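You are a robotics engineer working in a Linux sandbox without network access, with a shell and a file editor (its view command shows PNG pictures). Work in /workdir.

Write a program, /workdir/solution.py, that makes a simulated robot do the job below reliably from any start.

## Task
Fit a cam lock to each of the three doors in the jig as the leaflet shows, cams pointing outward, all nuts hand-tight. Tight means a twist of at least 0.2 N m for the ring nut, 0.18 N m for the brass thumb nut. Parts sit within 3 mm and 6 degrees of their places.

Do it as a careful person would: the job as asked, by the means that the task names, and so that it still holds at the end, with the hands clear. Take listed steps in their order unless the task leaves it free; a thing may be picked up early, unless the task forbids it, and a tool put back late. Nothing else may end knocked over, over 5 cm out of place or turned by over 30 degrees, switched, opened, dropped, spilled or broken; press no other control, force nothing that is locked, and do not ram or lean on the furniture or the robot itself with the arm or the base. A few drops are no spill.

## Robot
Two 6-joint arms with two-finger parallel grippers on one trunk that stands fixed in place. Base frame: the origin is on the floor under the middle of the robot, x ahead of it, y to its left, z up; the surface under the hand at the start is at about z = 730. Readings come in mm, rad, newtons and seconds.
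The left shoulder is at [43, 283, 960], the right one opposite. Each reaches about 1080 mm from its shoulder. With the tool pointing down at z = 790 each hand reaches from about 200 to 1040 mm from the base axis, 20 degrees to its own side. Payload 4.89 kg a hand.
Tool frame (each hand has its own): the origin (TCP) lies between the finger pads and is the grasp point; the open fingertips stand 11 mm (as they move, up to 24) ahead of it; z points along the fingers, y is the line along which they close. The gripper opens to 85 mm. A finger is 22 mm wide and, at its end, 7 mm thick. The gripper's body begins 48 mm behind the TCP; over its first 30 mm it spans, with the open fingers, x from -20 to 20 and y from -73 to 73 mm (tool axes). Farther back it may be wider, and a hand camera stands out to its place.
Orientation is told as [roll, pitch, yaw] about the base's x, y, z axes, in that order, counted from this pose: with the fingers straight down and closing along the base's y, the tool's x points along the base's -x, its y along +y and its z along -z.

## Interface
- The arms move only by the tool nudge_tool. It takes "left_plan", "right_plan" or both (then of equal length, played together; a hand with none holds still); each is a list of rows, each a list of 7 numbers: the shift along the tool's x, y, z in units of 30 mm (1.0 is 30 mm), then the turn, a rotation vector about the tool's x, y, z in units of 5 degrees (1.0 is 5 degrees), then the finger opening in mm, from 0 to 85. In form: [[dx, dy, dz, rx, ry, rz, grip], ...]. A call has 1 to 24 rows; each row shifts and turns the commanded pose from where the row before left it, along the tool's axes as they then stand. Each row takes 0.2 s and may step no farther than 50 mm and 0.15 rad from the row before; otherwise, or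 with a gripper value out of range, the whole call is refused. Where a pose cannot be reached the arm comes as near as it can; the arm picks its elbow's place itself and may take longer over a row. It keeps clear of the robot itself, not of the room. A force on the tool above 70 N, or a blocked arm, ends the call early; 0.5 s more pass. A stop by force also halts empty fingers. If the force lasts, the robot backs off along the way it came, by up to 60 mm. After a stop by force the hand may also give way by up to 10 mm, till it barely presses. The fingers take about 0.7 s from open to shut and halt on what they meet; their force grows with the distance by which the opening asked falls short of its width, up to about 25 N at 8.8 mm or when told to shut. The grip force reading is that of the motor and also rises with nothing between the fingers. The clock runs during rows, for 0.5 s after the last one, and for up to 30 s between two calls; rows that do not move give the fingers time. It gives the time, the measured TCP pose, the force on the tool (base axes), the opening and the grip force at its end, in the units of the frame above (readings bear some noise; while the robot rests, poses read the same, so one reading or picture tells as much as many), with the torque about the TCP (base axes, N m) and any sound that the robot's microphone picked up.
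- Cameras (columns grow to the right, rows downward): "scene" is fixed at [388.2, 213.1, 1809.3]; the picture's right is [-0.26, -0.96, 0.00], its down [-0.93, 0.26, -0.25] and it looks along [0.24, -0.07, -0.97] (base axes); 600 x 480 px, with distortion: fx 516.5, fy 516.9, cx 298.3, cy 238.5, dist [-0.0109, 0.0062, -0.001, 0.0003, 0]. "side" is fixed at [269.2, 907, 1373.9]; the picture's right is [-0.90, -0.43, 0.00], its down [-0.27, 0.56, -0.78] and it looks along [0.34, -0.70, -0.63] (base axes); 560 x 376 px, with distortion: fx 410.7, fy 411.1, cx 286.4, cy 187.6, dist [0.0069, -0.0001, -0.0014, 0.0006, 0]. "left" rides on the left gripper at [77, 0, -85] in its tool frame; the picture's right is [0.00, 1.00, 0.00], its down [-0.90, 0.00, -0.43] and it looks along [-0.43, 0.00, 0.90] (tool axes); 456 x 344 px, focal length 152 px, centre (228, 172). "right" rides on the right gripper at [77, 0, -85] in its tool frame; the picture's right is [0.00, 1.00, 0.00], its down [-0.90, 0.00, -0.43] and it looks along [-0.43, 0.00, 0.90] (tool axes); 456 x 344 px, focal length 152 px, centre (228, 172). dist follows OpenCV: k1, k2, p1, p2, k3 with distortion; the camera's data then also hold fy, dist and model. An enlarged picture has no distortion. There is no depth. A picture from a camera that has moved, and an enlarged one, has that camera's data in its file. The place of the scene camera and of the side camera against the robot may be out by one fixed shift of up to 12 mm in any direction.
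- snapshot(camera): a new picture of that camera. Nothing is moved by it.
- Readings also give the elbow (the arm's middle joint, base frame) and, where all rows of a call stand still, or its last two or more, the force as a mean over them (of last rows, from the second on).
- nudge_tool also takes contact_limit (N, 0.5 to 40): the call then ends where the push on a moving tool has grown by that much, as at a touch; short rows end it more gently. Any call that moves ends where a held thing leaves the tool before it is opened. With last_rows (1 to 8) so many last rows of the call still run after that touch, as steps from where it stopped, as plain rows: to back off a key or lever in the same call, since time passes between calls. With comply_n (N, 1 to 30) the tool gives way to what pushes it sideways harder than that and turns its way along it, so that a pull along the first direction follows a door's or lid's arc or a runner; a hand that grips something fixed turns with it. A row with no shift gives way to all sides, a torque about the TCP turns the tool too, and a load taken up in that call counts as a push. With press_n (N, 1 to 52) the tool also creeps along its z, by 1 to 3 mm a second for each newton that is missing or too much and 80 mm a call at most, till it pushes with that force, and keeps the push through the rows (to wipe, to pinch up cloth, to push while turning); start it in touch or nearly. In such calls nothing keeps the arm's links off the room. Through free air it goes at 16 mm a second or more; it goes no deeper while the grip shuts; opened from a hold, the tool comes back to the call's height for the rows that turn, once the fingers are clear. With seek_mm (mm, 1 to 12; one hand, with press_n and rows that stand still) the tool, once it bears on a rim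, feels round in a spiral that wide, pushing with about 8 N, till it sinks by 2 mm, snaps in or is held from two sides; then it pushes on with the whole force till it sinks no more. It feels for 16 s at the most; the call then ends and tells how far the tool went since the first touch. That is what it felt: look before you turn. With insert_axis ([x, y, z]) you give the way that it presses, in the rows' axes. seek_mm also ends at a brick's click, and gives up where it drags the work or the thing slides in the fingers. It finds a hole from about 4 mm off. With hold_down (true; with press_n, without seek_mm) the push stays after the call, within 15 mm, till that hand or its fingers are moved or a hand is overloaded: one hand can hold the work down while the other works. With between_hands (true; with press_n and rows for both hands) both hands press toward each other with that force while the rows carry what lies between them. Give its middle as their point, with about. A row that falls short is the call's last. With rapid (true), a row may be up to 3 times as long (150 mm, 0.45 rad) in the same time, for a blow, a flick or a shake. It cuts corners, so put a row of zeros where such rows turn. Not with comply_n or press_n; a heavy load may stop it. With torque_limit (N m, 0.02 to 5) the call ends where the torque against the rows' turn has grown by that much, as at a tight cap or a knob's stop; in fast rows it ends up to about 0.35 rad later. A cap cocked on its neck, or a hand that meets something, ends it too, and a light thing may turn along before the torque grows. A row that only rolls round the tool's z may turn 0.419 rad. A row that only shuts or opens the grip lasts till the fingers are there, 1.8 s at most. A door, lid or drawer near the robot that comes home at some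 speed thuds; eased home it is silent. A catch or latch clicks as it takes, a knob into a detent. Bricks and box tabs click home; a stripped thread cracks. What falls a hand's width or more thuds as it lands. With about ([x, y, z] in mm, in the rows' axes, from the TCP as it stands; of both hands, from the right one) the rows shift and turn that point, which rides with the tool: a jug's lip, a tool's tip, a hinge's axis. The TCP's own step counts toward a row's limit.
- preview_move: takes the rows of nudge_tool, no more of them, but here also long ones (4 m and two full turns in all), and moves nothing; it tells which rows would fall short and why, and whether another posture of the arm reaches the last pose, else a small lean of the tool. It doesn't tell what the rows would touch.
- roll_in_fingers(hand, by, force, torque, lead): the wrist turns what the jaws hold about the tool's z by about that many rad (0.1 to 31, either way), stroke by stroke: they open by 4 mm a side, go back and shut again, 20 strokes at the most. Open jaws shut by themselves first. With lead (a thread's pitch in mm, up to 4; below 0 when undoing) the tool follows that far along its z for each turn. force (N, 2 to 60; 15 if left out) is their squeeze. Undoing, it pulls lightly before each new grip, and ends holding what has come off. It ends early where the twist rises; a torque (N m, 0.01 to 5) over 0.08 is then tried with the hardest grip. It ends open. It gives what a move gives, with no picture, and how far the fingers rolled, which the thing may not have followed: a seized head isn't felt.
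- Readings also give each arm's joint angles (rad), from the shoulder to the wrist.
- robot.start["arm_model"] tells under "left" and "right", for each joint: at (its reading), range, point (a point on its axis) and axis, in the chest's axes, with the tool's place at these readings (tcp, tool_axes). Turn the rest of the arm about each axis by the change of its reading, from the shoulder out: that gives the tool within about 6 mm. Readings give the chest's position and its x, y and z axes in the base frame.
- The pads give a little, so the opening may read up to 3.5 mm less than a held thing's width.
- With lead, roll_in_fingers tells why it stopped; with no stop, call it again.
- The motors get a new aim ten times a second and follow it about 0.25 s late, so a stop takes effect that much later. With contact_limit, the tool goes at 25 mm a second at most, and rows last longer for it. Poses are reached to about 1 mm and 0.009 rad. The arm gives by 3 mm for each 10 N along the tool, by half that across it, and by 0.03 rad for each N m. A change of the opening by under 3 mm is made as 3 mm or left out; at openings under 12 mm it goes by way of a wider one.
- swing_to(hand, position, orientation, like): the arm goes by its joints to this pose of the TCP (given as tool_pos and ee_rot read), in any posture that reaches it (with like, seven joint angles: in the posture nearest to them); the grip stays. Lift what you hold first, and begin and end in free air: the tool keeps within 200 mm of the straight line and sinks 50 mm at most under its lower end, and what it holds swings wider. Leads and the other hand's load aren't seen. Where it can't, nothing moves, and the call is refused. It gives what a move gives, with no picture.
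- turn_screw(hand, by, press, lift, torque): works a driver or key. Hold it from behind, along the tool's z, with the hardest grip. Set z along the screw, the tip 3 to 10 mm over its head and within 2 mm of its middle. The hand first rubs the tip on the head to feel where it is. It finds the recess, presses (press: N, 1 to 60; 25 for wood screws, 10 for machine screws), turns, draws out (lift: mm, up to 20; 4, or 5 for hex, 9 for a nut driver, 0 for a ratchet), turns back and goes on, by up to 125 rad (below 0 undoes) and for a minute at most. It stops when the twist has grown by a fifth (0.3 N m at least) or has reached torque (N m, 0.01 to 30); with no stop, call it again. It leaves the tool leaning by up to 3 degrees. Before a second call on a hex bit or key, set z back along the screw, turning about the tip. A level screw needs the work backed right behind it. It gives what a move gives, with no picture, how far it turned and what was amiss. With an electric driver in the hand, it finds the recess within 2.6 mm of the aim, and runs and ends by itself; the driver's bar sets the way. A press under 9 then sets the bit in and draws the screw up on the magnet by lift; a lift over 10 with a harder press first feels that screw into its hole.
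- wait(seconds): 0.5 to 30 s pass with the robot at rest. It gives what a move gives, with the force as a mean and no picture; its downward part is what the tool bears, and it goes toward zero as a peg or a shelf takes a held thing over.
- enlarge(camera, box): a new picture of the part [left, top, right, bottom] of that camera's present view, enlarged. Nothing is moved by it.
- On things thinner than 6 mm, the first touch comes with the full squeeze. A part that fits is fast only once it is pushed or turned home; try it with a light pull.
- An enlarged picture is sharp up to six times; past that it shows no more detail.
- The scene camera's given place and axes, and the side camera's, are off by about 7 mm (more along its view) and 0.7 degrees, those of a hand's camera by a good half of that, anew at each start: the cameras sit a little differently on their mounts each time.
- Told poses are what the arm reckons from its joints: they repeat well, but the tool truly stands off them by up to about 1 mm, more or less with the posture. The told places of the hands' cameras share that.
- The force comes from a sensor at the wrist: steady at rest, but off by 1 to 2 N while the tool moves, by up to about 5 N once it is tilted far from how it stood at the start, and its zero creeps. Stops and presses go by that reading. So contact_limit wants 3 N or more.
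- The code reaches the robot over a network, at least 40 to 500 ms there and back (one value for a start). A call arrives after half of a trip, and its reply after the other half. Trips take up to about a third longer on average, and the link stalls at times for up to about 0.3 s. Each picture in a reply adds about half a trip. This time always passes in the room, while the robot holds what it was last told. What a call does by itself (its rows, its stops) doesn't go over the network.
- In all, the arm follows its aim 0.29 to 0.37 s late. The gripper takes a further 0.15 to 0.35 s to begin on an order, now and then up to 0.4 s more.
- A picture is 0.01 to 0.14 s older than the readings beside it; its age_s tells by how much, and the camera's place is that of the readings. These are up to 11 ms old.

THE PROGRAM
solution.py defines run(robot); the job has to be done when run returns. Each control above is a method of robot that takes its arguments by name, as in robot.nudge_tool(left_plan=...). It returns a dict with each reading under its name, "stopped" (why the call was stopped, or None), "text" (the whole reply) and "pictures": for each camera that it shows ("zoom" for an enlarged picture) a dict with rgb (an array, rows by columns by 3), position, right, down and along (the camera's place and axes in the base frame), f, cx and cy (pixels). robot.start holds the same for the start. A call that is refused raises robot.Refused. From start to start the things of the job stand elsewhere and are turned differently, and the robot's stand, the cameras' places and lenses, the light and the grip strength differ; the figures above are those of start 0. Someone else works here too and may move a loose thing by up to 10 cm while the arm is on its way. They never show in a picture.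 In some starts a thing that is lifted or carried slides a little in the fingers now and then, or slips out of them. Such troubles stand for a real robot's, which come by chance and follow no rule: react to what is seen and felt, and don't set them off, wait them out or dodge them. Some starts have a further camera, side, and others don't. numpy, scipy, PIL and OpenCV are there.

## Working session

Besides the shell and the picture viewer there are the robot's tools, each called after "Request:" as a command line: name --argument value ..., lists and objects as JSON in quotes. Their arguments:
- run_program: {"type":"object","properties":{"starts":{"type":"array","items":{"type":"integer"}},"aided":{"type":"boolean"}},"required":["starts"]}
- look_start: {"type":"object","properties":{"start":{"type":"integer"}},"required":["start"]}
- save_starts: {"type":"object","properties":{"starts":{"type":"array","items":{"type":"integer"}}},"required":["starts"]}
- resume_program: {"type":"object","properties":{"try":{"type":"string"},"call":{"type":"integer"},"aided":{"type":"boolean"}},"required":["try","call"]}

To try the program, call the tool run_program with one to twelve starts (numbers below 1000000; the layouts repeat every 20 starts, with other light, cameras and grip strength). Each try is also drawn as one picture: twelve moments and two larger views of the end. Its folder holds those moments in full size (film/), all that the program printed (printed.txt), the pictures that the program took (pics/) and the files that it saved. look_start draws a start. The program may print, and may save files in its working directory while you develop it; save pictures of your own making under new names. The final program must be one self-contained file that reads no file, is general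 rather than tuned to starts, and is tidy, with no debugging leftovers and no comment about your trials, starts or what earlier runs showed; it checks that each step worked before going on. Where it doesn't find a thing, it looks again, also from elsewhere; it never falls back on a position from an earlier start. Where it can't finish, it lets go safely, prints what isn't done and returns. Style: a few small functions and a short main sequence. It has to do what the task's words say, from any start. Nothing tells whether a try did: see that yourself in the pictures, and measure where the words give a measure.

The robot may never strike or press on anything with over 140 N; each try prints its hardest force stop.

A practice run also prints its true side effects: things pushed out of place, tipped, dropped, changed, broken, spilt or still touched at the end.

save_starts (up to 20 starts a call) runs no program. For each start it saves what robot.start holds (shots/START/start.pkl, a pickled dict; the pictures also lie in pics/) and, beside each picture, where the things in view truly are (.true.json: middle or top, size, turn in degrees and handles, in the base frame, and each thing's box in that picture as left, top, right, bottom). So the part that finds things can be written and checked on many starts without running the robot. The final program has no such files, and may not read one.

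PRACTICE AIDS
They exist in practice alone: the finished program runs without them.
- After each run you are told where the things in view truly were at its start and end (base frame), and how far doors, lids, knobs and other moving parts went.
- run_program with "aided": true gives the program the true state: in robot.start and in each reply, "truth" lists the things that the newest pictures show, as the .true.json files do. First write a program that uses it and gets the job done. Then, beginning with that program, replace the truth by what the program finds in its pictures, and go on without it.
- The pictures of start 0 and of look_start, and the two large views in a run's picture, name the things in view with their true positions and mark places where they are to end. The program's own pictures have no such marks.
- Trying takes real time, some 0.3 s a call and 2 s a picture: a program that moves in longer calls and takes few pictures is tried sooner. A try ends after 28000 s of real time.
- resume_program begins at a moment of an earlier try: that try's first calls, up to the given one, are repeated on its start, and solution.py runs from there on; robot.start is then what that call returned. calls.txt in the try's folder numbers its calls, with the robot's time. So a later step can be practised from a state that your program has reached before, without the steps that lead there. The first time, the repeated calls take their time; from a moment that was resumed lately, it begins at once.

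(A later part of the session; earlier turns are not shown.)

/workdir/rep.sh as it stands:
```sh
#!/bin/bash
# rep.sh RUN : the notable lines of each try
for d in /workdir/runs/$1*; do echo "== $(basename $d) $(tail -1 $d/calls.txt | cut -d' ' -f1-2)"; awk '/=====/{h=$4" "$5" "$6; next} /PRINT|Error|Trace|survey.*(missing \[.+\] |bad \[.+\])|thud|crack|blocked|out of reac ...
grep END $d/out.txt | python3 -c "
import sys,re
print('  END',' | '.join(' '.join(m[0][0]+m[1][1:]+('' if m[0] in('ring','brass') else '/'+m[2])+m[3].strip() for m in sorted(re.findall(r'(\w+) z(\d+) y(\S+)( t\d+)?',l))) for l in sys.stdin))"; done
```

Request:
run_program --starts '[125,126,127,128,129,130,131,132,133,134,135,136]' --aided true

```text
start 125: the program ran to its end; ended at 2944 s after 1704 calls; force stops 0; side effects: none; picture: runs/029_start125/film.png
truly, at the start (base frame, mm): door jig middle [631.0, 169.0, 742.0], turned 1.0 degrees; lock barrel middle [727.0, 46.0, 752.0], turned 162.0 degrees; red pigeonhole door middle [634.0, 540.0, 752.0], turned -96.0 degrees; lock cam middle [692.0, -31.0, 749.0], turned -93.0 degrees; lock barrel middle [755.0, -82.0, 760.0], turned 48.0 degrees; yellow pigeonhole door middle [625.0, 452.0, 752.0], turned -96.0 degrees; lock cam middle [689.0, -93.0, 749.0], turned -93.0 degrees; lock barrel middle [763.0, -168.0, 760.0], turned -175.0 degrees; blue pigeonhole door middle [642.0, 627.0, 752.0], turned -96.0 degrees; lock cam middle [686.0, -155.0, 749.0], turned -93.0 degrees; ring nut middle [623.0, -28.0, 742.0], turned -93.0 degrees; brass thumb nut middle [669.0, 37.0, 736.0], turned -147.0 degrees; ring nut middle [586.0, 34.0, 734.0], turned 62.0 degrees; brass thumb nut middle [630.0, -111.0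, 744.0], turned -103.0 degrees; ring nut middle [536.0, -184.0, 741.0], turned -106.0 degrees; brass thumb nut middle [536.0, -133.0, 744.0], turned -62.0 degrees
truly, at the end (base frame, mm): door jig middle [631.0, 169.0, 742.0], turned 1.0 degrees; lock barrel middle [732.0, 134.0, 768.0], turned 0.0 degrees; red pigeonhole door middle [563.0, 145.0, 762.0], turned -64.0 degrees; lock cam middle [732.0, 120.0, 775.0], turned 0.0 degrees; lock barrel middle [632.0, 132.0, 768.0], turned -179.0 degrees; yellow pigeonhole door middle [632.0, 168.0, 756.0], turned 1.0 degrees; lock cam middle [633.0, 119.0, 775.0], turned 1.0 degrees; lock barrel middle [529.0, 128.0, 770.0], turned 159.0 degrees; blue pigeonhole door middle [731.0, 171.0, 756.0], turned 0.0 degrees; lock cam middle [523.0, 116.0, 777.0], turned -25.0 degrees; ring nut middle [632.0, 132.0, 765.0], turned -1.0 degrees; brass thumb nut middle [732.0, 134.0, 785.0], turned -47.0 degrees; ring nut middle [732.0, 134.0, 765.0], turned 178.0 degrees; brass thumb nut middle [528.0, 128.0, 787.0], turned 72.0 degrees; ring nut middle [530.0, 129.0, 767.0], turned 158.0 degrees; brass thumb nut middle [632.0, 132.0, 785.0], turned 0.0 degrees

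start 126: the program ran to its end; ended at 3943 s after 1803 calls; force stops 0; side effects: none; picture: runs/029_start126/film.png
truly, at the start (base frame, mm): door jig middle [565.0, 201.0, 742.0], turned 166.0 degrees; lock barrel middle [508.0, -62.0, 760.0], turned 113.0 degrees; red pigeonhole door middle [622.0, 498.0, 752.0], turned -81.0 degrees; lock cam middle [646.0, -68.0, 749.0], turned -90.0 degrees; lock barrel middle [528.0, 13.0, 739.0], turned 176.0 degrees; yellow pigeonhole door middle [636.0, 411.0, 752.0], turned -81.0 degrees; lock cam middle [646.0, -130.0, 749.0], turned -90.0 degrees; lock barrel middle [768.0, -178.0, 738.0], turned -5.0 degrees; blue pigeonhole door middle [607.0, 584.0, 752.0], turned -81.0 degrees; lock cam middle [646.0, -192.0, 749.0], turned -90.0 degrees; ring nut middle [577.0, -68.0, 742.0], turned -90.0 degrees; brass thumb nut middle [504.0, -14.0, 736.0], turned 52.0 degrees; ring nut middle [577.0, -130.0, 742.0], turned -90.0 degrees; brass thumb nut middle [520.0, -116.0, 744.0], turned 84.0 degrees; ring nut middle [675.0, -228.0, 742.0], turned -89.0 degrees; brass thumb nut middle [582.0, -236.0, 741.0], turned -103.0 degrees
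truly, at the end (base frame, mm): door jig middle [565.0, 201.0, 742.0], turned 166.0 degrees; lock barrel middle [671.0, 211.0, 768.0], turned 164.0 degrees; red pigeonhole door middle [662.0, 177.0, 756.0], turned 165.0 degrees; lock cam middle [675.0, 224.0, 775.0], turned 163.0 degrees; lock barrel middle [575.0, 236.0, 768.0], turned 165.0 degrees; yellow pigeonhole door middle [565.0, 202.0, 756.0], turned 165.0 degrees; lock cam middle [578.0, 249.0, 775.0], turned 165.0 degrees; lock barrel middle [478.0, 261.0, 768.0], turned -17.0 degrees; blue pigeonhole door middle [468.0, 226.0, 756.0], turned 165.0 degrees; lock cam middle [482.0, 274.0, 775.0], turned 163.0 degrees; ring nut middle [671.0, 211.0, 765.0], turned -8.0 degrees; brass thumb nut middle [671.0, 211.0, 785.0], turned 169.0 degrees; ring nut middle [575.0, 236.0, 765.0], turned 11.0 degrees; brass thumb nut middle [575.0, 236.0, 785.0], turned 164.0 degrees; ring nut middle [478.0, 261.0, 765.0], turned 56.0 degrees; brass thumb nut middle [478.0, 261.0, 785.0], turned -173.0 degrees

start 127: the program ran to its end; ended at 2251 s after 1337 calls; force stops 0; side effects: none; picture: runs/029_start127/film.png
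truly, at the start (base frame, mm): door jig middle [717.0, 210.0, 742.0], turned -90.0 degrees; lock barrel middle [617.0, -22.0, 760.0], turned 146.0 degrees; red pigeonhole door middle [672.0, 536.0, 752.0], turned -101.0 degrees; lock cam middle [746.0, -18.0, 749.0], turned -90.0 degrees; lock barrel middle [689.0, 44.0, 748.0], turned -166.0 degrees; yellow pigeonhole door middle [656.0, 450.0, 752.0], turned -101.0 degrees; lock cam middle [746.0, -80.0, 749.0], turned -90.0 degrees; lock barrel middle [867.0, -135.0, 739.0], turned 102.0 degrees; blue pigeonhole door middle [689.0, 623.0, 752.0], turned -101.0 degrees; lock cam middle [746.0, -142.0, 749.0], turned -90.0 degrees; ring nut middle [618.0, 28.0, 739.0], turned 87.0 degrees; brass thumb nut middle [690.0, -127.0, 744.0], turned -66.0 degrees; ring nut middle [613.0, -89.0, 742.0], turned -91.0 degrees; brass thumb nut middle [674.0, -32.0, 744.0], turned 41.0 degrees; ring nut middle [688.0, -175.0, 742.0], turned -171.0 degrees; brass thumb nut middle [586.0, -160.0, 741.0], turned -71.0 degrees
truly, at the end (base frame, mm): door jig middle [717.0, 210.0, 742.0], turned -90.0 degrees; lock barrel middle [681.0, 310.0, 768.0], turned 90.0 degrees; red pigeonhole door middle [716.0, 310.0, 756.0], turned -91.0 degrees; lock cam middle [667.0, 311.0, 775.0], turned -90.0 degrees; lock barrel middle [681.0, 210.0, 768.0], turned -91.0 degrees; yellow pigeonhole door middle [717.0, 210.0, 756.0], turned -91.0 degrees; lock cam middle [667.0, 211.0, 775.0], turned -91.0 degrees; lock barrel middle [682.0, 110.0, 768.0], turned -90.0 degrees; blue pigeonhole door middle [717.0, 110.0, 756.0], turned -91.0 degrees; lock cam middle [667.0, 110.0, 775.0], turned -90.0 degrees; ring nut middle [682.0,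 110.0, 765.0], turned 59.0 degrees; brass thumb nut middle [681.0, 210.0, 785.0], turned 10.0 degrees; ring nut middle [681.0, 310.0, 765.0], turned -49.0 degrees; brass thumb nut middle [681.0, 310.0, 785.0], turned 124.0 degrees; ring nut middle [681.0, 210.0, 765.0], turned 71.0 degrees; brass thumb nut middle [682.0, 110.0, 785.0], turned -47.0 degrees

start 128: the program ran to its end; ended at 1868 s after 1053 calls; force stops 0; side effects: none; picture: runs/029_start128/film.png
truly, at the start (base frame, mm): door jig middle [555.0, 195.0, 742.0], turned -155.0 degrees; lock barrel middle [707.0, -68.0, 760.0], turned -90.0 degrees; red pigeonhole door middle [558.0, 492.0, 752.0], turned -89.0 degrees; lock cam middle [646.0, -68.0, 749.0], turned -90.0 degrees; lock barrel middle [707.0, -130.0, 760.0], turned -90.0 degrees; yellow pigeonhole door middle [558.0, 404.0, 752.0], turned -89.0 degrees; lock cam middle [646.0, -130.0, 749.0], turned -90.0 degrees; lock barrel middle [770.0, -203.0, 739.0], turned -97.0 degrees; blue pigeonhole door middle [557.0, 580.0, 752.0], turned -89.0 degrees; lock cam middle [646.0, -192.0, 749.0], turned -90.0 degrees; ring nut middle [617.0, -24.0, 740.0], turned 10.0 degrees; brass thumb nut middle [706.0, 24.0, 736.0], turned 44.0 degrees; ring nut middle [577.0, -130.0, 742.0], turned -90.0 degrees; brass thumb nut middle [522.0, -130.0, 744.0], turned -90.0 degrees; ring nut middle [595.0, -236.0, 740.0], turned 75.0 degrees; brass thumb nut middle [536.0, -226.0, 744.0], turned 123.0 degrees
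truly, at the end (base frame, mm): door jig middle [555.0, 195.0, 742.0], turned -155.0 degrees; lock barrel middle [630.0, 270.0, 768.0], turned 24.0 degrees; red pigeonhole door middle [646.0, 237.0, 756.0], turned -156.0 degrees; lock cam middle [625.0, 283.0, 775.0], turned -159.0 degrees; lock barrel middle [540.0, 228.0, 768.0], turned 26.0 degrees; yellow pigeonhole door middle [555.0, 195.0, 756.0], turned -156.0 degrees; lock cam middle [534.0, 240.0, 775.0], turned -154.0 degrees; lock barrel middle [449.0, 185.0, 768.0], turned -157.0 degrees; blue pigeonhole door middle [464.0, 153.0, 756.0], turned -156.0 degrees; lock cam middle [444.0, 198.0, 775.0], turned -158.0 degrees; ring nut middle [540.0, 228.0, 765.0], turned 126.0 degrees; brass thumb nut middle [540.0, 228.0, 785.0], turned 115.0 degrees; ring nut middle [630.0, 270.0, 765.0], turned 6.0 degrees; brass thumb nut middle [630.0, 270.0, 785.0], turned -41.0 degrees; ring nut middle [449.0, 185.0, 765.0], turned 167.0 degrees; brass thumb nut middle [449.0, 185.0, 785.0], turned -179.0 degrees

start 129: the program ran to its end; ended at 2144 s after 1308 calls; force stops 0; side effects: none; picture: runs/029_start129/film.png
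truly, at the start (base frame, mm): door jig middle [674.0, 42.0, 742.0], turned -143.0 degrees; lock barrel middle [798.0, -187.0, 760.0], turned 88.0 degrees; red pigeonhole door middle [663.0, 362.0, 752.0], turned -95.0 degrees; lock cam middle [744.0, -178.0, 749.0], turned -89.0 degrees; lock barrel middle [806.0, -238.0, 760.0], turned -89.0 degrees; yellow pigeonhole door middle [655.0, 274.0, 752.0], turned -95.0 degrees; lock cam middle [745.0, -240.0, 749.0], turned -89.0 degrees; lock barrel middle [875.0, -323.0, 739.0], turned 76.0 degrees; blue pigeonhole door middle [671.0, 450.0, 752.0], turned -95.0 degrees; lock cam middle [746.0, -302.0, 749.0], turned -89.0 degrees; ring nut middle [675.0, -179.0, 742.0], turned -89.0 degrees; brass thumb nut middle [607.0, -176.0, 744.0], turned 34.0 degrees; ring nut middle [676.0, -241.0, 742.0], turned -89.0 degrees; brass thumb nut middle [621.0, -242.0, 744.0], turned -89.0 degrees; ring nut middle [677.0, -303.0, 742.0], turned -89.0 degrees; brass thumb nut middle [622.0, -304.0, 744.0], turned -89.0 degrees
truly, at the end (base frame, mm): door jig middle [674.0, 42.0, 742.0], turned -143.0 degrees; lock barrel middle [652.0, 71.0, 768.0], turned -143.0 degrees; red pigeonhole door middle [663.0, 362.0, 752.0], turned -95.0 degrees; lock cam middle [744.0, -178.0, 749.0], turned -89.0 degrees; lock barrel middle [732.0, 131.0, 768.0], turned 37.0 degrees; yellow pigeonhole door middle [655.0, 274.0, 752.0], turned -95.0 degrees; lock cam middle [745.0, -240.0, 749.0], turned -89.0 degrees; lock barrel middle [562.0, -261.0, 739.0], turned 89.0 degrees; blue pigeonhole door middle [671.0, 450.0, 752.0], turned -95.0 degrees; lock cam middle [746.0, -301.0, 749.0], turned -89.0 degrees; ring nut middle [675.0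, -179.0, 742.0], turned -89.0 degrees; brass thumb nut middle [607.0, -176.0, 744.0], turned 34.0 degrees; ring nut middle [676.0, -241.0, 742.0], turned -89.0 degrees; brass thumb nut middle [621.0, -242.0, 744.0], turned -89.0 degrees; ring nut middle [677.0, -303.0, 742.0], turned -89.0 degrees; brass thumb nut middle [622.0, -304.0, 744.0], turned -89.0 degrees

start 130: the program ran to its end; ended at 1891 s after 974 calls; force stops 0; side effects: none; picture: runs/029_start130/film.png
truly, at the start (base frame, mm): door jig middle [717.0, 60.0, 742.0], turned -90.0 degrees; lock barrel middle [754.0, -101.0, 751.0], turned -105.0 degrees; red pigeonhole door middle [738.0, 394.0, 752.0], turned -86.0 degrees; lock cam middle [746.0, -168.0, 749.0], turned -90.0 degrees; lock barrel middle [812.0, -199.0, 760.0], turned 83.0 degrees; yellow pigeonhole door middle [744.0, 306.0, 752.0], turned -86.0 degrees; lock cam middle [746.0, -230.0, 749.0], turned -90.0 degrees; lock barrel middle [834.0, -92.0, 739.0], turned 172.0 degrees; blue pigeonhole door middle [731.0, 482.0, 752.0], turned -86.0 degrees; lock cam middle [746.0, -292.0, 749.0], turned -90.0 degrees; ring nut middle [687.0, -149.0, 742.0], turned 35.0 degrees; brass thumb nut middle [603.0, -179.0, 744.0], turned 126.0 degrees; ring nut middle [687.0, -222.0, 742.0], turned -178.0 degrees; brass thumb nut middle [638.0, -238.0, 744.0], turned -49.0 degrees; ring nut middle [799.0, -335.0, 741.0], turned -7.0 degrees; brass thumb nut middle [650.0, -335.0, 741.0], turned 122.0 degrees
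truly, at the end (base frame, mm): door jig middle [717.0, 60.0, 742.0], turned -90.0 degrees; lock barrel middle [681.0, 61.0, 768.0], turned 89.0 degrees; red pigeonhole door middle [717.0, 160.0, 756.0], turned -91.0 degrees; lock cam middle [666.0, 62.0, 775.0], turned -92.0 degrees; lock barrel middle [681.0, 160.0, 768.0], turned 89.0 degrees; yellow pigeonhole door middle [716.0, 60.0, 756.0], turned -91.0 degrees; lock cam middle [668.0, -38.0, 775.0], turned -92.0 degrees; lock barrel middle [682.0, -39.0, 768.0], turned 89.0 degrees; blue pigeonhole door middle [717.0, -40.0, 756.0], turned -91.0 degrees; lock cam middle [667.0, 161.0, 775.0], turned -91.0 degrees; ring nut middle [681.0, 160.0, 765.0], turned 116.0 degrees; brass thumb nut middle [681.0, 160.0, 785.0], turned -170.0 degrees; ring nut middle [681.0, 61.0, 765.0], turned -138.0 degrees; brass thumb nut middle [681.0, 61.0, 785.0], turned 20.0 degrees; ring nut middle [682.0, -39.0, 765.0], turned -34.0 degrees; brass thumb nut middle [682.0, -39.0, 785.0], turned 70.0 degrees

start 131: the program ran to its end; ended at 1501 s after 861 calls; force stops 0; side effects: none; picture: runs/029_start131/film.png
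truly, at the start (base frame, mm): door jig middle [643.0, 154.0, 742.0], turned -86.0 degrees; lock barrel middle [708.0, -79.0, 760.0], turned -87.0 degrees; red pigeonhole door middle [574.0, 478.0, 752.0], turned -99.0 degrees; lock cam middle [647.0, -82.0, 749.0], turned -87.0 degrees; lock barrel middle [711.0, -141.0, 760.0], turned -87.0 degrees; yellow pigeonhole door middle [560.0, 392.0, 752.0], turned -99.0 degrees; lock cam middle [651.0, -144.0, 749.0], turned -87.0 degrees; lock barrel middle [715.0, -202.0, 760.0], turned -87.0 degrees; blue pigeonhole door middle [587.0, 565.0, 752.0], turned -99.0 degrees; lock cam middle [654.0, -206.0, 749.0], turned -87.0 degrees; ring nut middle [580.0, -61.0, 742.0], turned 142.0 degrees; brass thumb nut middle [513.0, -42.0, 738.0], turned 81.0 degrees; ring nut middle [582.0, -147.0, 742.0], turned -87.0 degrees; brass thumb nut middle [527.0, -150.0, 744.0], turned -87.0 degrees; ring nut middle [575.0, -199.0, 742.0], turned 68.0 degrees; brass thumb nut middle [492.0, -197.0, 740.0], turned 144.0 degrees
truly, at the end (base frame, mm): door jig middle [643.0, 154.0, 742.0], turned -86.0 degrees; lock barrel middle [613.0, 52.0, 768.0], turned -87.0 degrees; red pigeonhole door middle [635.0, 254.0, 756.0], turned -87.0 degrees; lock cam middle [586.0, 252.0, 775.0], turned -87.0 degrees; lock barrel middle [608.0, 152.0, 768.0], turned -87.0 degrees; yellow pigeonhole door middle [643.0, 154.0, 756.0], turned -87.0 degrees; lock cam middle [594.0, 152.0, 775.0], turned -87.0 degrees; lock barrel middle [600.0, 252.0, 768.0], turned -87.0 degrees; blue pigeonhole door middle [649.0, 54.0, 756.0], turned -87.0 degrees; lock cam middle [599.0, 51.0, 775.0], turned -87.0 degrees; ring nut middle [600.0, 252.0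, 765.0], turned 178.0 degrees; brass thumb nut middle [600.0, 252.0, 785.0], turned -167.0 degrees; ring nut middle [608.0, 152.0, 765.0], turned 0.0 degrees; brass thumb nut middle [608.0, 152.0, 785.0], turned -14.0 degrees; ring nut middle [613.0, 52.0, 765.0], turned 105.0 degrees; brass thumb nut middle [613.0, 52.0, 785.0], turned 163.0 degrees

start 132: the program ran to its end; ended at 1912 s after 1079 calls; force stops 0; side effects: none; picture: runs/029_start132/film.png
truly, at the start (base frame, mm): door jig middle [617.0, 60.0, 742.0], turned -90.0 degrees; lock barrel middle [746.0, -82.0, 738.0], turned -56.0 degrees; red pigeonhole door middle [625.0, 398.0, 752.0], turned -95.0 degrees; lock cam middle [646.0, -168.0, 749.0], turned -90.0 degrees; lock barrel middle [711.0, -192.0, 760.0], turned 71.0 degrees; yellow pigeonhole door middle [618.0, 310.0, 752.0], turned -95.0 degrees; lock cam middle [646.0, -230.0, 749.0], turned -90.0 degrees; lock barrel middle [610.0, -367.0, 739.0], turned -172.0 degrees; blue pigeonhole door middle [632.0, 486.0, 752.0], turned -95.0 degrees; lock cam middle [646.0, -292.0, 749.0], turned -90.0 degrees; ring nut middle [503.0, -96.0, 734.0], turned 170.0 degrees; brass thumb nut middle [522.0, -168.0, 744.0], turned -90.0 degrees; ring nut middle [577.0, -230.0, 742.0], turned -90.0 degrees; brass thumb nut middle [522.0, -230.0, 744.0], turned -90.0 degrees; ring nut middle [678.0, -339.0, 739.0], turned -35.0 degrees; brass thumb nut middle [532.0, -315.0, 744.0], turned -146.0 degrees
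truly, at the end (base frame, mm): door jig middle [617.0, 60.0, 742.0], turned -90.0 degrees; lock barrel middle [581.0, -40.0, 768.0], turned -91.0 degrees; red pigeonhole door middle [616.0, 160.0, 756.0], turned -91.0 degrees; lock cam middle [566.0, -39.0, 775.0], turned -92.0 degrees; lock barrel middle [580.0, 161.0, 768.0], turned 89.0 degrees; yellow pigeonhole door middle [616.0, 60.0, 756.0], turned -91.0 degrees; lock cam middle [567.0, 61.0, 775.0], turned -90.0 degrees; lock barrel middle [581.0, 61.0, 768.0], turned -90.0 degrees; blue pigeonhole door middle [616.0, -40.0, 756.0], turned -91.0 degrees; lock cam middle [566.0, 161.0, 775.0], turned -92.0 degrees; ring nut middle [581.0, 61.0, 765.0], turned -142.0 degrees; brass thumb nut middle [581.0, 61.0, 785.0], turned 20.0 degrees; ring nut middle [580.0, 161.0, 765.0], turned -3.0 degrees; brass thumb nut middle [581.0, -40.0, 785.0], turned -20.0 degrees; ring nut middle [581.0, -40.0, 765.0], turned 42.0 degrees; brass thumb nut middle [580.0, 161.0, 785.0], turned -81.0 degrees

start 133: the program ran to its end; ended at 1798 s after 881 calls; force stops 0; side effects: none; picture: runs/029_start133/film.png
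truly, at the start (base frame, mm): door jig middle [644.0, 214.0, 742.0], turned -86.0 degrees; lock barrel middle [707.0, -18.0, 760.0], turned -90.0 degrees; red pigeonhole door middle [572.0, 547.0, 752.0], turned -80.0 degrees; lock cam middle [646.0, -18.0, 749.0], turned -90.0 degrees; lock barrel middle [687.0, 50.0, 748.0], turned 16.0 degrees; yellow pigeonhole door middle [587.0, 460.0, 752.0], turned -80.0 degrees; lock cam middle [646.0, -80.0, 749.0], turned -90.0 degrees; lock barrel middle [641.0, -214.0, 738.0], turned -102.0 degrees; blue pigeonhole door middle [558.0, 634.0, 752.0], turned -80.0 degrees; lock cam middle [646.0, -142.0, 749.0], turned -90.0 degrees; ring nut middle [577.0, 9.0, 742.0], turned -15.0 degrees; brass thumb nut middle [509.0, -6.0, 744.0], turned -95.0 degrees; ring nut middle [577.0, -80.0, 742.0], turned -90.0 degrees; brass thumb nut middle [525.0, -94.0, 744.0], turned -55.0 degrees; ring nut middle [726.0, -112.0, 742.0], turned -114.0 degrees; brass thumb nut middle [508.0, -165.0, 744.0], turned 163.0 degrees
truly, at the end (base frame, mm): door jig middle [644.0, 214.0, 742.0], turned -86.0 degrees; lock barrel middle [602.0, 312.0, 768.0], turned -87.0 degrees; red pigeonhole door middle [637.0, 314.0, 756.0], turned -87.0 degrees; lock cam middle [588.0, 312.0, 775.0], turned -88.0 degrees; lock barrel middle [609.0, 211.0, 768.0], turned 94.0 degrees; yellow pigeonhole door middle [644.0, 214.0, 756.0], turned -87.0 degrees; lock cam middle [595.0, 210.0, 775.0], turned -86.0 degrees; lock barrel middle [615.0, 112.0, 768.0], turned 94.0 degrees; blue pigeonhole door middle [650.0, 114.0, 756.0], turned -87.0 degrees; lock cam middle [601.0, 112.0, 775.0], turned -87.0 degrees; ring nut middle [602.0, 312.0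, 765.0], turned 75.0 degrees; brass thumb nut middle [602.0, 312.0, 785.0], turned -10.0 degrees; ring nut middle [609.0, 211.0, 765.0], turned 2.0 degrees; brass thumb nut middle [609.0, 211.0, 785.0], turned 11.0 degrees; ring nut middle [615.0, 112.0, 765.0], turned -61.0 degrees; brass thumb nut middle [615.0, 112.0, 785.0], turned -134.0 degrees

start 134: the program ran to its end; ended at 1656 s after 931 calls; force stops 0; side effects: none; picture: runs/029_start134/film.png
truly, at the start (base frame, mm): door jig middle [646.0, 219.0, 742.0], turned -94.0 degrees; lock barrel middle [712.0, 48.0, 748.0], turned 172.0 degrees; red pigeonhole door middle [595.0, 540.0, 752.0], turned -100.0 degrees; lock cam middle [645.0, -23.0, 749.0], turned -91.0 degrees; lock barrel middle [698.0, -33.0, 760.0], turned -82.0 degrees; yellow pigeonhole door middle [580.0, 454.0, 752.0], turned -100.0 degrees; lock cam middle [644.0, -85.0, 749.0], turned -91.0 degrees; lock barrel middle [546.0, -220.0, 739.0], turned -171.0 degrees; blue pigeonhole door middle [610.0, 627.0, 752.0], turned -100.0 degrees; lock cam middle [643.0, -147.0, 749.0], turned -91.0 degrees; ring nut middle [576.0, -22.0, 742.0], turned -91.0 degrees; brass thumb nut middle [523.0, 48.0, 736.0], turned 124.0 degrees; ring nut middle [575.0, -84.0, 742.0], turned -91.0 degrees; brass thumb nut middle [520.0, -83.0, 744.0], turned -91.0 degrees; ring nut middle [728.0, -180.0, 741.0], turned -170.0 degrees; brass thumb nut middle [590.0, -191.0, 740.0], turned -169.0 degrees
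truly, at the end (base frame, mm): door jig middle [646.0, 219.0, 742.0], turned -94.0 degrees; lock barrel middle [610.0, 222.0, 768.0], turned 85.0 degrees; red pigeonhole door middle [653.0, 319.0, 756.0], turned -95.0 degrees; lock cam middle [604.0, 322.0, 775.0], turned -92.0 degrees; lock barrel middle [617.0, 322.0, 768.0], turned -94.0 degrees; yellow pigeonhole door middle [645.0, 219.0, 756.0], turned -95.0 degrees; lock cam middle [596.0, 224.0, 775.0], turned -96.0 degrees; lock barrel middle [603.0, 122.0, 768.0], turned -96.0 degrees; blue pigeonhole door middle [639.0, 119.0, 756.0], turned -95.0 degrees; lock cam middle [589.0, 124.0, 775.0], turned -96.0 degrees; ring nut middle [617.0, 322.0, 765.0], turned -37.0 degrees; brass thumb nut middle [617.0, 322.0, 785.0], turned -98.0 degrees; ring nut middle [610.0, 222.0, 765.0], turned -53.0 degrees; brass thumb nut middle [610.0, 222.0, 785.0], turned -18.0 degrees; ring nut middle [603.0, 122.0, 765.0], turned -67.0 degrees; brass thumb nut middle [603.0, 122.0, 785.0], turned -72.0 degrees

start 135: the program ran to its end; ended at 2208 s after 1342 calls; force stops 0; side effects: none; picture: runs/029_start135/film.png
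truly, at the start (base frame, mm): door jig middle [617.0, 160.0, 742.0], turned -90.0 degrees; lock barrel middle [664.0, -19.0, 739.0], turned -174.0 degrees; red pigeonhole door middle [628.0, 491.0, 752.0], turned -99.0 degrees; lock cam middle [647.0, -80.0, 749.0], turned -93.0 degrees; lock barrel middle [704.0, -145.0, 760.0], turned -93.0 degrees; yellow pigeonhole door middle [614.0, 404.0, 752.0], turned -99.0 degrees; lock cam middle [643.0, -141.0, 749.0], turned -93.0 degrees; lock barrel middle [703.0, -222.0, 760.0], turned -57.0 degrees; blue pigeonhole door middle [643.0, 577.0, 752.0], turned -99.0 degrees; lock cam middle [640.0, -203.0, 749.0], turned -93.0 degrees; ring nut middle [578.0, -76.0, 742.0], turned -93.0 degrees; brass thumb nut middle [523.0, -73.0, 744.0], turned -93.0 degrees; ring nut middle [568.0, -177.0, 742.0], turned -117.0 degrees; brass thumb nut middle [508.0, 3.0, 736.0], turned 37.0 degrees; ring nut middle [484.0, -120.0, 740.0], turned 148.0 degrees; brass thumb nut middle [583.0, -222.0, 744.0], turned 175.0 degrees
truly, at the end (base frame, mm): door jig middle [617.0, 160.0, 742.0], turned -90.0 degrees; lock barrel middle [581.0, 61.0, 768.0], turned -91.0 degrees; red pigeonhole door middle [617.0, 260.0, 756.0], turned -91.0 degrees; lock cam middle [568.0, 261.0, 775.0], turned -91.0 degrees; lock barrel middle [581.0, 161.0, 768.0], turned -91.0 degrees; yellow pigeonhole door middle [616.0, 160.0, 756.0], turned -91.0 degrees; lock cam middle [567.0, 161.0, 775.0], turned -91.0 degrees; lock barrel middle [582.0, 261.0, 768.0], turned -91.0 degrees; blue pigeonhole door middle [617.0, 60.0, 756.0], turned -91.0 degrees; lock cam middle [567.0, 61.0, 775.0], turned -91.0 degrees; ring nut middle [581.0, 161.0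, 765.0], turned -3.0 degrees; brass thumb nut middle [581.0, 161.0, 785.0], turned -30.0 degrees; ring nut middle [581.0, 61.0, 765.0], turned -82.0 degrees; brass thumb nut middle [582.0, 261.0, 785.0], turned 27.0 degrees; ring nut middle [582.0, 261.0, 765.0], turned -169.0 degrees; brass thumb nut middle [581.0, 61.0, 785.0], turned -134.0 degrees

start 136: the program ran to its end; ended at 230 s after 137 calls; force stops 0; side effects: none; picture: runs/029_start136/film.png
truly, at the start (base frame, mm): door jig middle [561.0, 149.0, 742.0], turned -150.0 degrees; lock barrel middle [707.0, -68.0, 760.0], turned -90.0 degrees; red pigeonhole door middle [583.0, 484.0, 752.0], turned -96.0 degrees; lock cam middle [646.0, -68.0, 749.0], turned -90.0 degrees; lock barrel middle [615.0, 6.0, 739.0], turned -9.0 degrees; yellow pigeonhole door middle [574.0, 396.0, 752.0], turned -96.0 degrees; lock cam middle [646.0, -130.0, 749.0], turned -90.0 degrees; lock barrel middle [482.0, -266.0, 739.0], turned 172.0 degrees; blue pigeonhole door middle [592.0, 571.0, 752.0], turned -96.0 degrees; lock cam middle [646.0, -192.0, 749.0], turned -90.0 degrees; ring nut middle [577.0, -68.0, 742.0], turned -90.0 degrees; brass thumb nut middle [517.0, -57.0, 744.0], turned -156.0 degrees; ring nut middle [577.0, -130.0, 742.0], turned -90.0 degrees; brass thumb nut middle [522.0, -130.0, 744.0], turned -90.0 degrees; ring nut middle [547.0, -183.0, 742.0], turned 24.0 degrees; brass thumb nut middle [741.0, -213.0, 738.0], turned -36.0 degrees
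truly, at the end (base frame, mm): door jig middle [561.0, 149.0, 742.0], turned -150.0 degrees; lock barrel middle [629.0, 230.0, 768.0], turned 30.0 degrees; red pigeonhole door middle [583.0, 484.0, 752.0], turned -96.0 degrees; lock cam middle [646.0, -68.0, 749.0], turned -90.0 degrees; lock barrel middle [615.0, 6.0, 739.0], turned -9.0 degrees; yellow pigeonhole door middle [574.0, 396.0, 752.0], turned -96.0 degrees; lock cam middle [646.0, -130.0, 749.0], turned -90.0 degrees; lock barrel middle [482.0, -266.0, 739.0], turned 172.0 degrees; blue pigeonhole door middle [592.0, 571.0, 752.0], turned -96.0 degrees; lock cam middle [646.0, -192.0, 749.0], turned -90.0 degrees; ring nut middle [577.0, -68.0, 742.0], turned -90.0 degrees; brass thumb nut middle [517.0, -57.0, 744.0], turned -156.0 degrees; ring nut middle [577.0, -130.0, 742.0], turned -90.0 degrees; brass thumb nut middle [522.0, -130.0, 744.0], turned -90.0 degrees; ring nut middle [547.0, -183.0, 742.0], turned 24.0 degrees; brass thumb nut middle [741.0, -213.0, 738.0], turned -36.0 degrees
```

```bash
cd /workdir && ./rep.sh 029 170 16
```

```text
== 029_start125 1704 2943.8
[door 2 None] 167 298 the left arm was stopped in row 12 the held thing left the tool.
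[thumb nut 0] 817 1552 the left arm was stopped in row 4 the held thing left the tool.
[thumb nut 0] 952 1819 the thumb nut does not get tight.
[thumb nut 0] 1043 1962 the thumb nut does not take.
[thumb nut 0] 1114 2065 the thumb nut does not take.
[thumb nut 0] 1182 2164 the thumb nut does not take.
[thumb nut 0] 1273 2299 the thumb nut does not take.
[thumb nut 0] 1344 2404 the thumb nut does not take.
[thumb nut 0] 1415 2511 the thumb nut does not take.
[thumb nut 0] 1486 2618 the thumb nut does not take.
[thumb nut 0] 1557 2724 the thumb nut does not take.
[thumb nut 0] 1627 2830 the thumb nut does not take.
[thumb nut 0] 1698 2935 Stopped: the thumb nut does not take. Not done: thumb nut 1
  END b70/-22t5 b87t5 c77/-26t5 d62/-65t6 r67t5 | b68/0 b85 c75/0 d56/0 r65 | b68/-1 b85 c75/-1 d56/-1 r65
== 029_start126 1803 3942.0
[] 216 439 survey 15 missing [] bad ['lock barrel [ 750.3 -173.6  760.1] t3.2 y72.9 | true d[ 17.7  -4.4 -22.1] y-5.0 t100']
[lock barrel 1] 260 535 the lock barrel is not where it was seen.
[lock barrel 1] 501 1012 survey 13 missing ['lock barrel'] bad []
[lock barrel 1] 582 1196 the lock barrel does not stand.
[lock barrel 1] 814 1660 the left arm was stopped in row 14 the held thing left the tool.
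[lock barrel 2] 959 1945 the lock barrel has slid in the fingers.
[door 0 None] 1043 2108 the door has slid in the fingers.
[thumb nut 2] 1682 3664 the left arm was stopped in row 5 the held thing left the tool.
[thumb nut 2] 1800 3940 All three locks are fitted.
  END b68/-2 b85 c75/-3 d56/-1 r65 | b68/-1 b85 c75/-1 d56/-1 r65 | b68/-3 b85 c75/-3 d56/-1 r65
== 029_start127 1337 2250.6
[lock barrel 1] 92 162 the left arm was stopped in row 4 the held thing left the tool.
[lock barrel 2] 238 417 the lock barrel does not stand.
[lock barrel 2] 342 575 the right arm was stopped in row 5 the held thing left the tool.
[lock barrel 2] 360 590 survey 13 missing [] bad ['lock barrel [ 631.6 -195.4  758.4] t56.2 y23.5 | true d[  7.4  -5.6 -20.4] y-26.0 t100']
[lock barrel 2] 366 604 the lock barrel is not where it was seen.
[ring nut 1] 689 1119 the left arm was stopped in row 17 the held thing left the tool.
[ring nut 1] 753 1182 the left arm was stopped in row 6 the held thing left the tool.
[thumb nut 2] 1334 2250 All three locks are fitted.
  END b68/0 b85 c75/0 d56/-1 r65 | b68/-1 b85 c75/-1 d56/-1 r65 | b68/0 b85 c75/0 d56/-1 r65
== 029_start128 1053 1867.9
[thumb nut 0] 767 1356 the thumb nut is not on its seat.
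[thumb nut 0] 838 1456 the thumb nut does not take.
[thumb nut 2] 1050 1867 All three locks are fitted.
  END b68/-1 b85 c75/-4 d56/-1 r65 | b68/1 b85 c75/1 d56/-1 r65 | b68/-2 b85 c75/-3 d56/-1 r65
== 029_start129 1308 2144.0
[lock barrel 2] 200 345 the lock barrel does not stand.
[lock barrel 2] 218 360 survey 13 missing [] bad ['lock barrel [ 566.9 -259.6  748. ] t93.9 y119.7 | true d[-5.9 -1.4 -9. ] y89.0 t98']
[lock barrel 2] 301 507 the lock barrel does not stand.
[lock barrel 2] 402 668 the lock barrel does not stand.
[lock barrel 2] 502 828 the lock barrel does not stand.
[lock barrel 2] 603 991 the lock barrel does not stand.
[lock barrel 2] 697 1145 the lock barrel does not stand.
[lock barrel 2] 795 1305 the lock barrel does not stand.
[lock barrel 2] 894 1466 the lock barrel does not stand.
[lock barrel 2] 992 1627 the lock barrel does not stand.
[lock barrel 2] 1094 1796 the lock barrel does not stand.
[lock barrel 2] 1112 1810 survey 13 missing [] bad ['lock barrel [ 567.1 -259.2  748.3] t92.9 y-125.9 | true d[-6.1 -1.8 -9.3] y89.0 t98']
[lock barrel 2] 1198 1968 the lock barrel does not stand.
[lock barrel 2] 1302 2137 Stopped: the lock barrel does not stand. Not done: lock barrel 3, door 1, door 2, door 3, ring nut 1, ring nut 2, ring nut 3, cam 1, cam 2, cam 
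  END b68/0 | b68/0 | 
== 029_start130 974 1890.9
[thumb nut 2] 971 1890 All three locks are fitted.
  END b68/-1 b85 c75/-1 d56/-1 r65 | b68/-1 b85 c75/-2 d56/-1 r65 | b68/-1 b85 c75/-2 d56/-1 r65
== 029_start131 861 1501.3
[thumb nut 2] 858 1501 All three locks are fitted.
  END b68/-1 b85 c75/-1 d56/-1 r65 | b68/-1 b85 c75/-1 d56/-1 r65 | b68/-1 b85 c75/-1 d56/-1 r65
== 029_start132 1079 1911.9
[ring nut 0] 382 594 the fingers did not close on the ring nut.
[thumb nut 1] 864 1505 the right arm was stopped in row 6 the held thing left the tool.
[thumb nut 1] 888 1535 something is in the way of the thumb nut.
[thumb nut 2] 1076 1911 All three locks are fitted.
  END b68/-1 b85 c75/-2 d56/-1 r65 | b68/0 b85 c75/0 d56/-1 r65 | b68/-1 b85 c75/-2 d56/-1 r65
== 029_start133 881 1797.5
[] 45 82 survey 15 missing [] bad ['lock barrel [ 645.5 -209.5  746.9] t102.5 y10.7 | true d[-4.5 -4.5 -8.9] y-102.0 t100']
[thumb nut 2] 878 1796 All three locks are fitted.
  END b68/-1 b85 c75/-2 d56/-1 r65 | b68/0 b85 c75/0 d56/-1 r65 | b68/0 b85 c75/-1 d56/-1 r65
== 029_start134 931 1655.5
[thumb nut 2] 928 1655 All three locks are fitted.
  END b68/0 b85 c75/2 d56/-1 r65 | b68/-1 b85 c75/-2 d56/-1 r65 | b68/-2 b85 c75/-2 d56/-1 r65
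== 029_start135 1342 2207.4
[] 47 78 survey 15 missing [] bad ['lock barrel [656.7 -19.9 747.1] t99.5 y-6.9 | true d[ 7.3  0.9 -8.1] y-174.0 t97']
[lock barrel 1] 87 152 the lock barrel is no longer where it was.
[lock barrel 1] 107 168 survey 14 missing [] bad ['lock barrel [656.6 -19.8 747.1] t99.5 y-7.6 | true d[ 7.4  0.8 -8.1] y-174.0 t97']
[ring nut 2] 633 1100 the barrel does not stay straight.
[ring nut 2] 740 1229 the barrel does not stay straight.
[ring nut 2] 860 1374 the barrel does not stay straight.
[ring nut 2] 953 1488 the barrel does not stay straight.
[thumb nut 2] 1339 2207 All three locks are fitted.
  END b68/-1 b85 c75/-1 d56/-1 r65 | b68/-1 b85 c75/-1 d56/-1 r65 | b68/-1 b85 c75/-1 d56/-1 r65
== 029_start136 137 229.6
[] 47 80 survey 15 missing [] bad ['lock barrel [606.9   7.9 747.1] t99.9 y-7.5 | true d[ 8.1 -1.9 -8.1] y-9.0 t98']
[lock barrel 1] 97 185   > nudge_tool {} ['left hand out of reach, approached as far as the arm can: row 16 (row 16: joint 3 at its end (1 is at the shoulder); short by 2
[lock barrel 1] 98 186   > nudge_tool {} ['left hand out of reach, approached as far as the arm can: row 2 (row 2: joint 3 at its end (1 is at the shoulder); short by 12.
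[lock barrel 1] 98 186 the left arm did not get there.
[lock barrel 1] 100 189   > nudge_tool {} ['left hand out of reach, approached as far as the arm can: row 1 (row 1: joint 3 at its end (1 is at the shoulder); short by 31
[lock barrel 1] 101 190   > nudge_tool {} ['left hand out of reach, approached as far as the arm can: row 1 (row 1: joint 3 at its end (1 is at the shoulder); short by 28
[lock barrel 1] 101 190 the left arm did not get there.
[lock barrel 1] 103 193   > nudge_tool {} ['left hand out of reach, approached as far as the arm can: row 1 (row 1: joint 3 at its end (1 is at the shoulder); short by 31
[lock barrel 1] 104 194   > nudge_tool {} ['left hand out of reach, approached as far as the arm can: row 1 (row 1: joint 3 at its end (1 is at the shoulder); short by 29
[lock barrel 1] 104 194 the left arm did not get there.
[lock barrel 1] 106 196   > nudge_tool {} ['left hand out of reach, approached as far as the arm can: row 1 (row 1: joint 3 at its end (1 is at the shoulder); short by 31
[lock barrel 1] 107 197   > nudge_tool {} ['left hand out of reach, approached as far as the arm can: row 1 (row 1: joint 3 at its end (1 is at the shoulder); short by 28
[lock barrel 1] 107 197 the left arm did not get there.
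[lock barrel 1] 109 200   > nudge_tool {} ['left hand out of reach, approached as far as the arm can: row 1 (row 1: joint 3 at its end (1 is at the shoulder); short by 31
[lock barrel 1] 110 201   > nudge_tool {} ['left hand out of reach, approached as far as the arm can: row 1 (row 1: joint 3 at its end (1 is at the shoulder); short by 28
[lock barrel 1] 110 201 the left arm did not get there.
  END b68/0 |  | 
```

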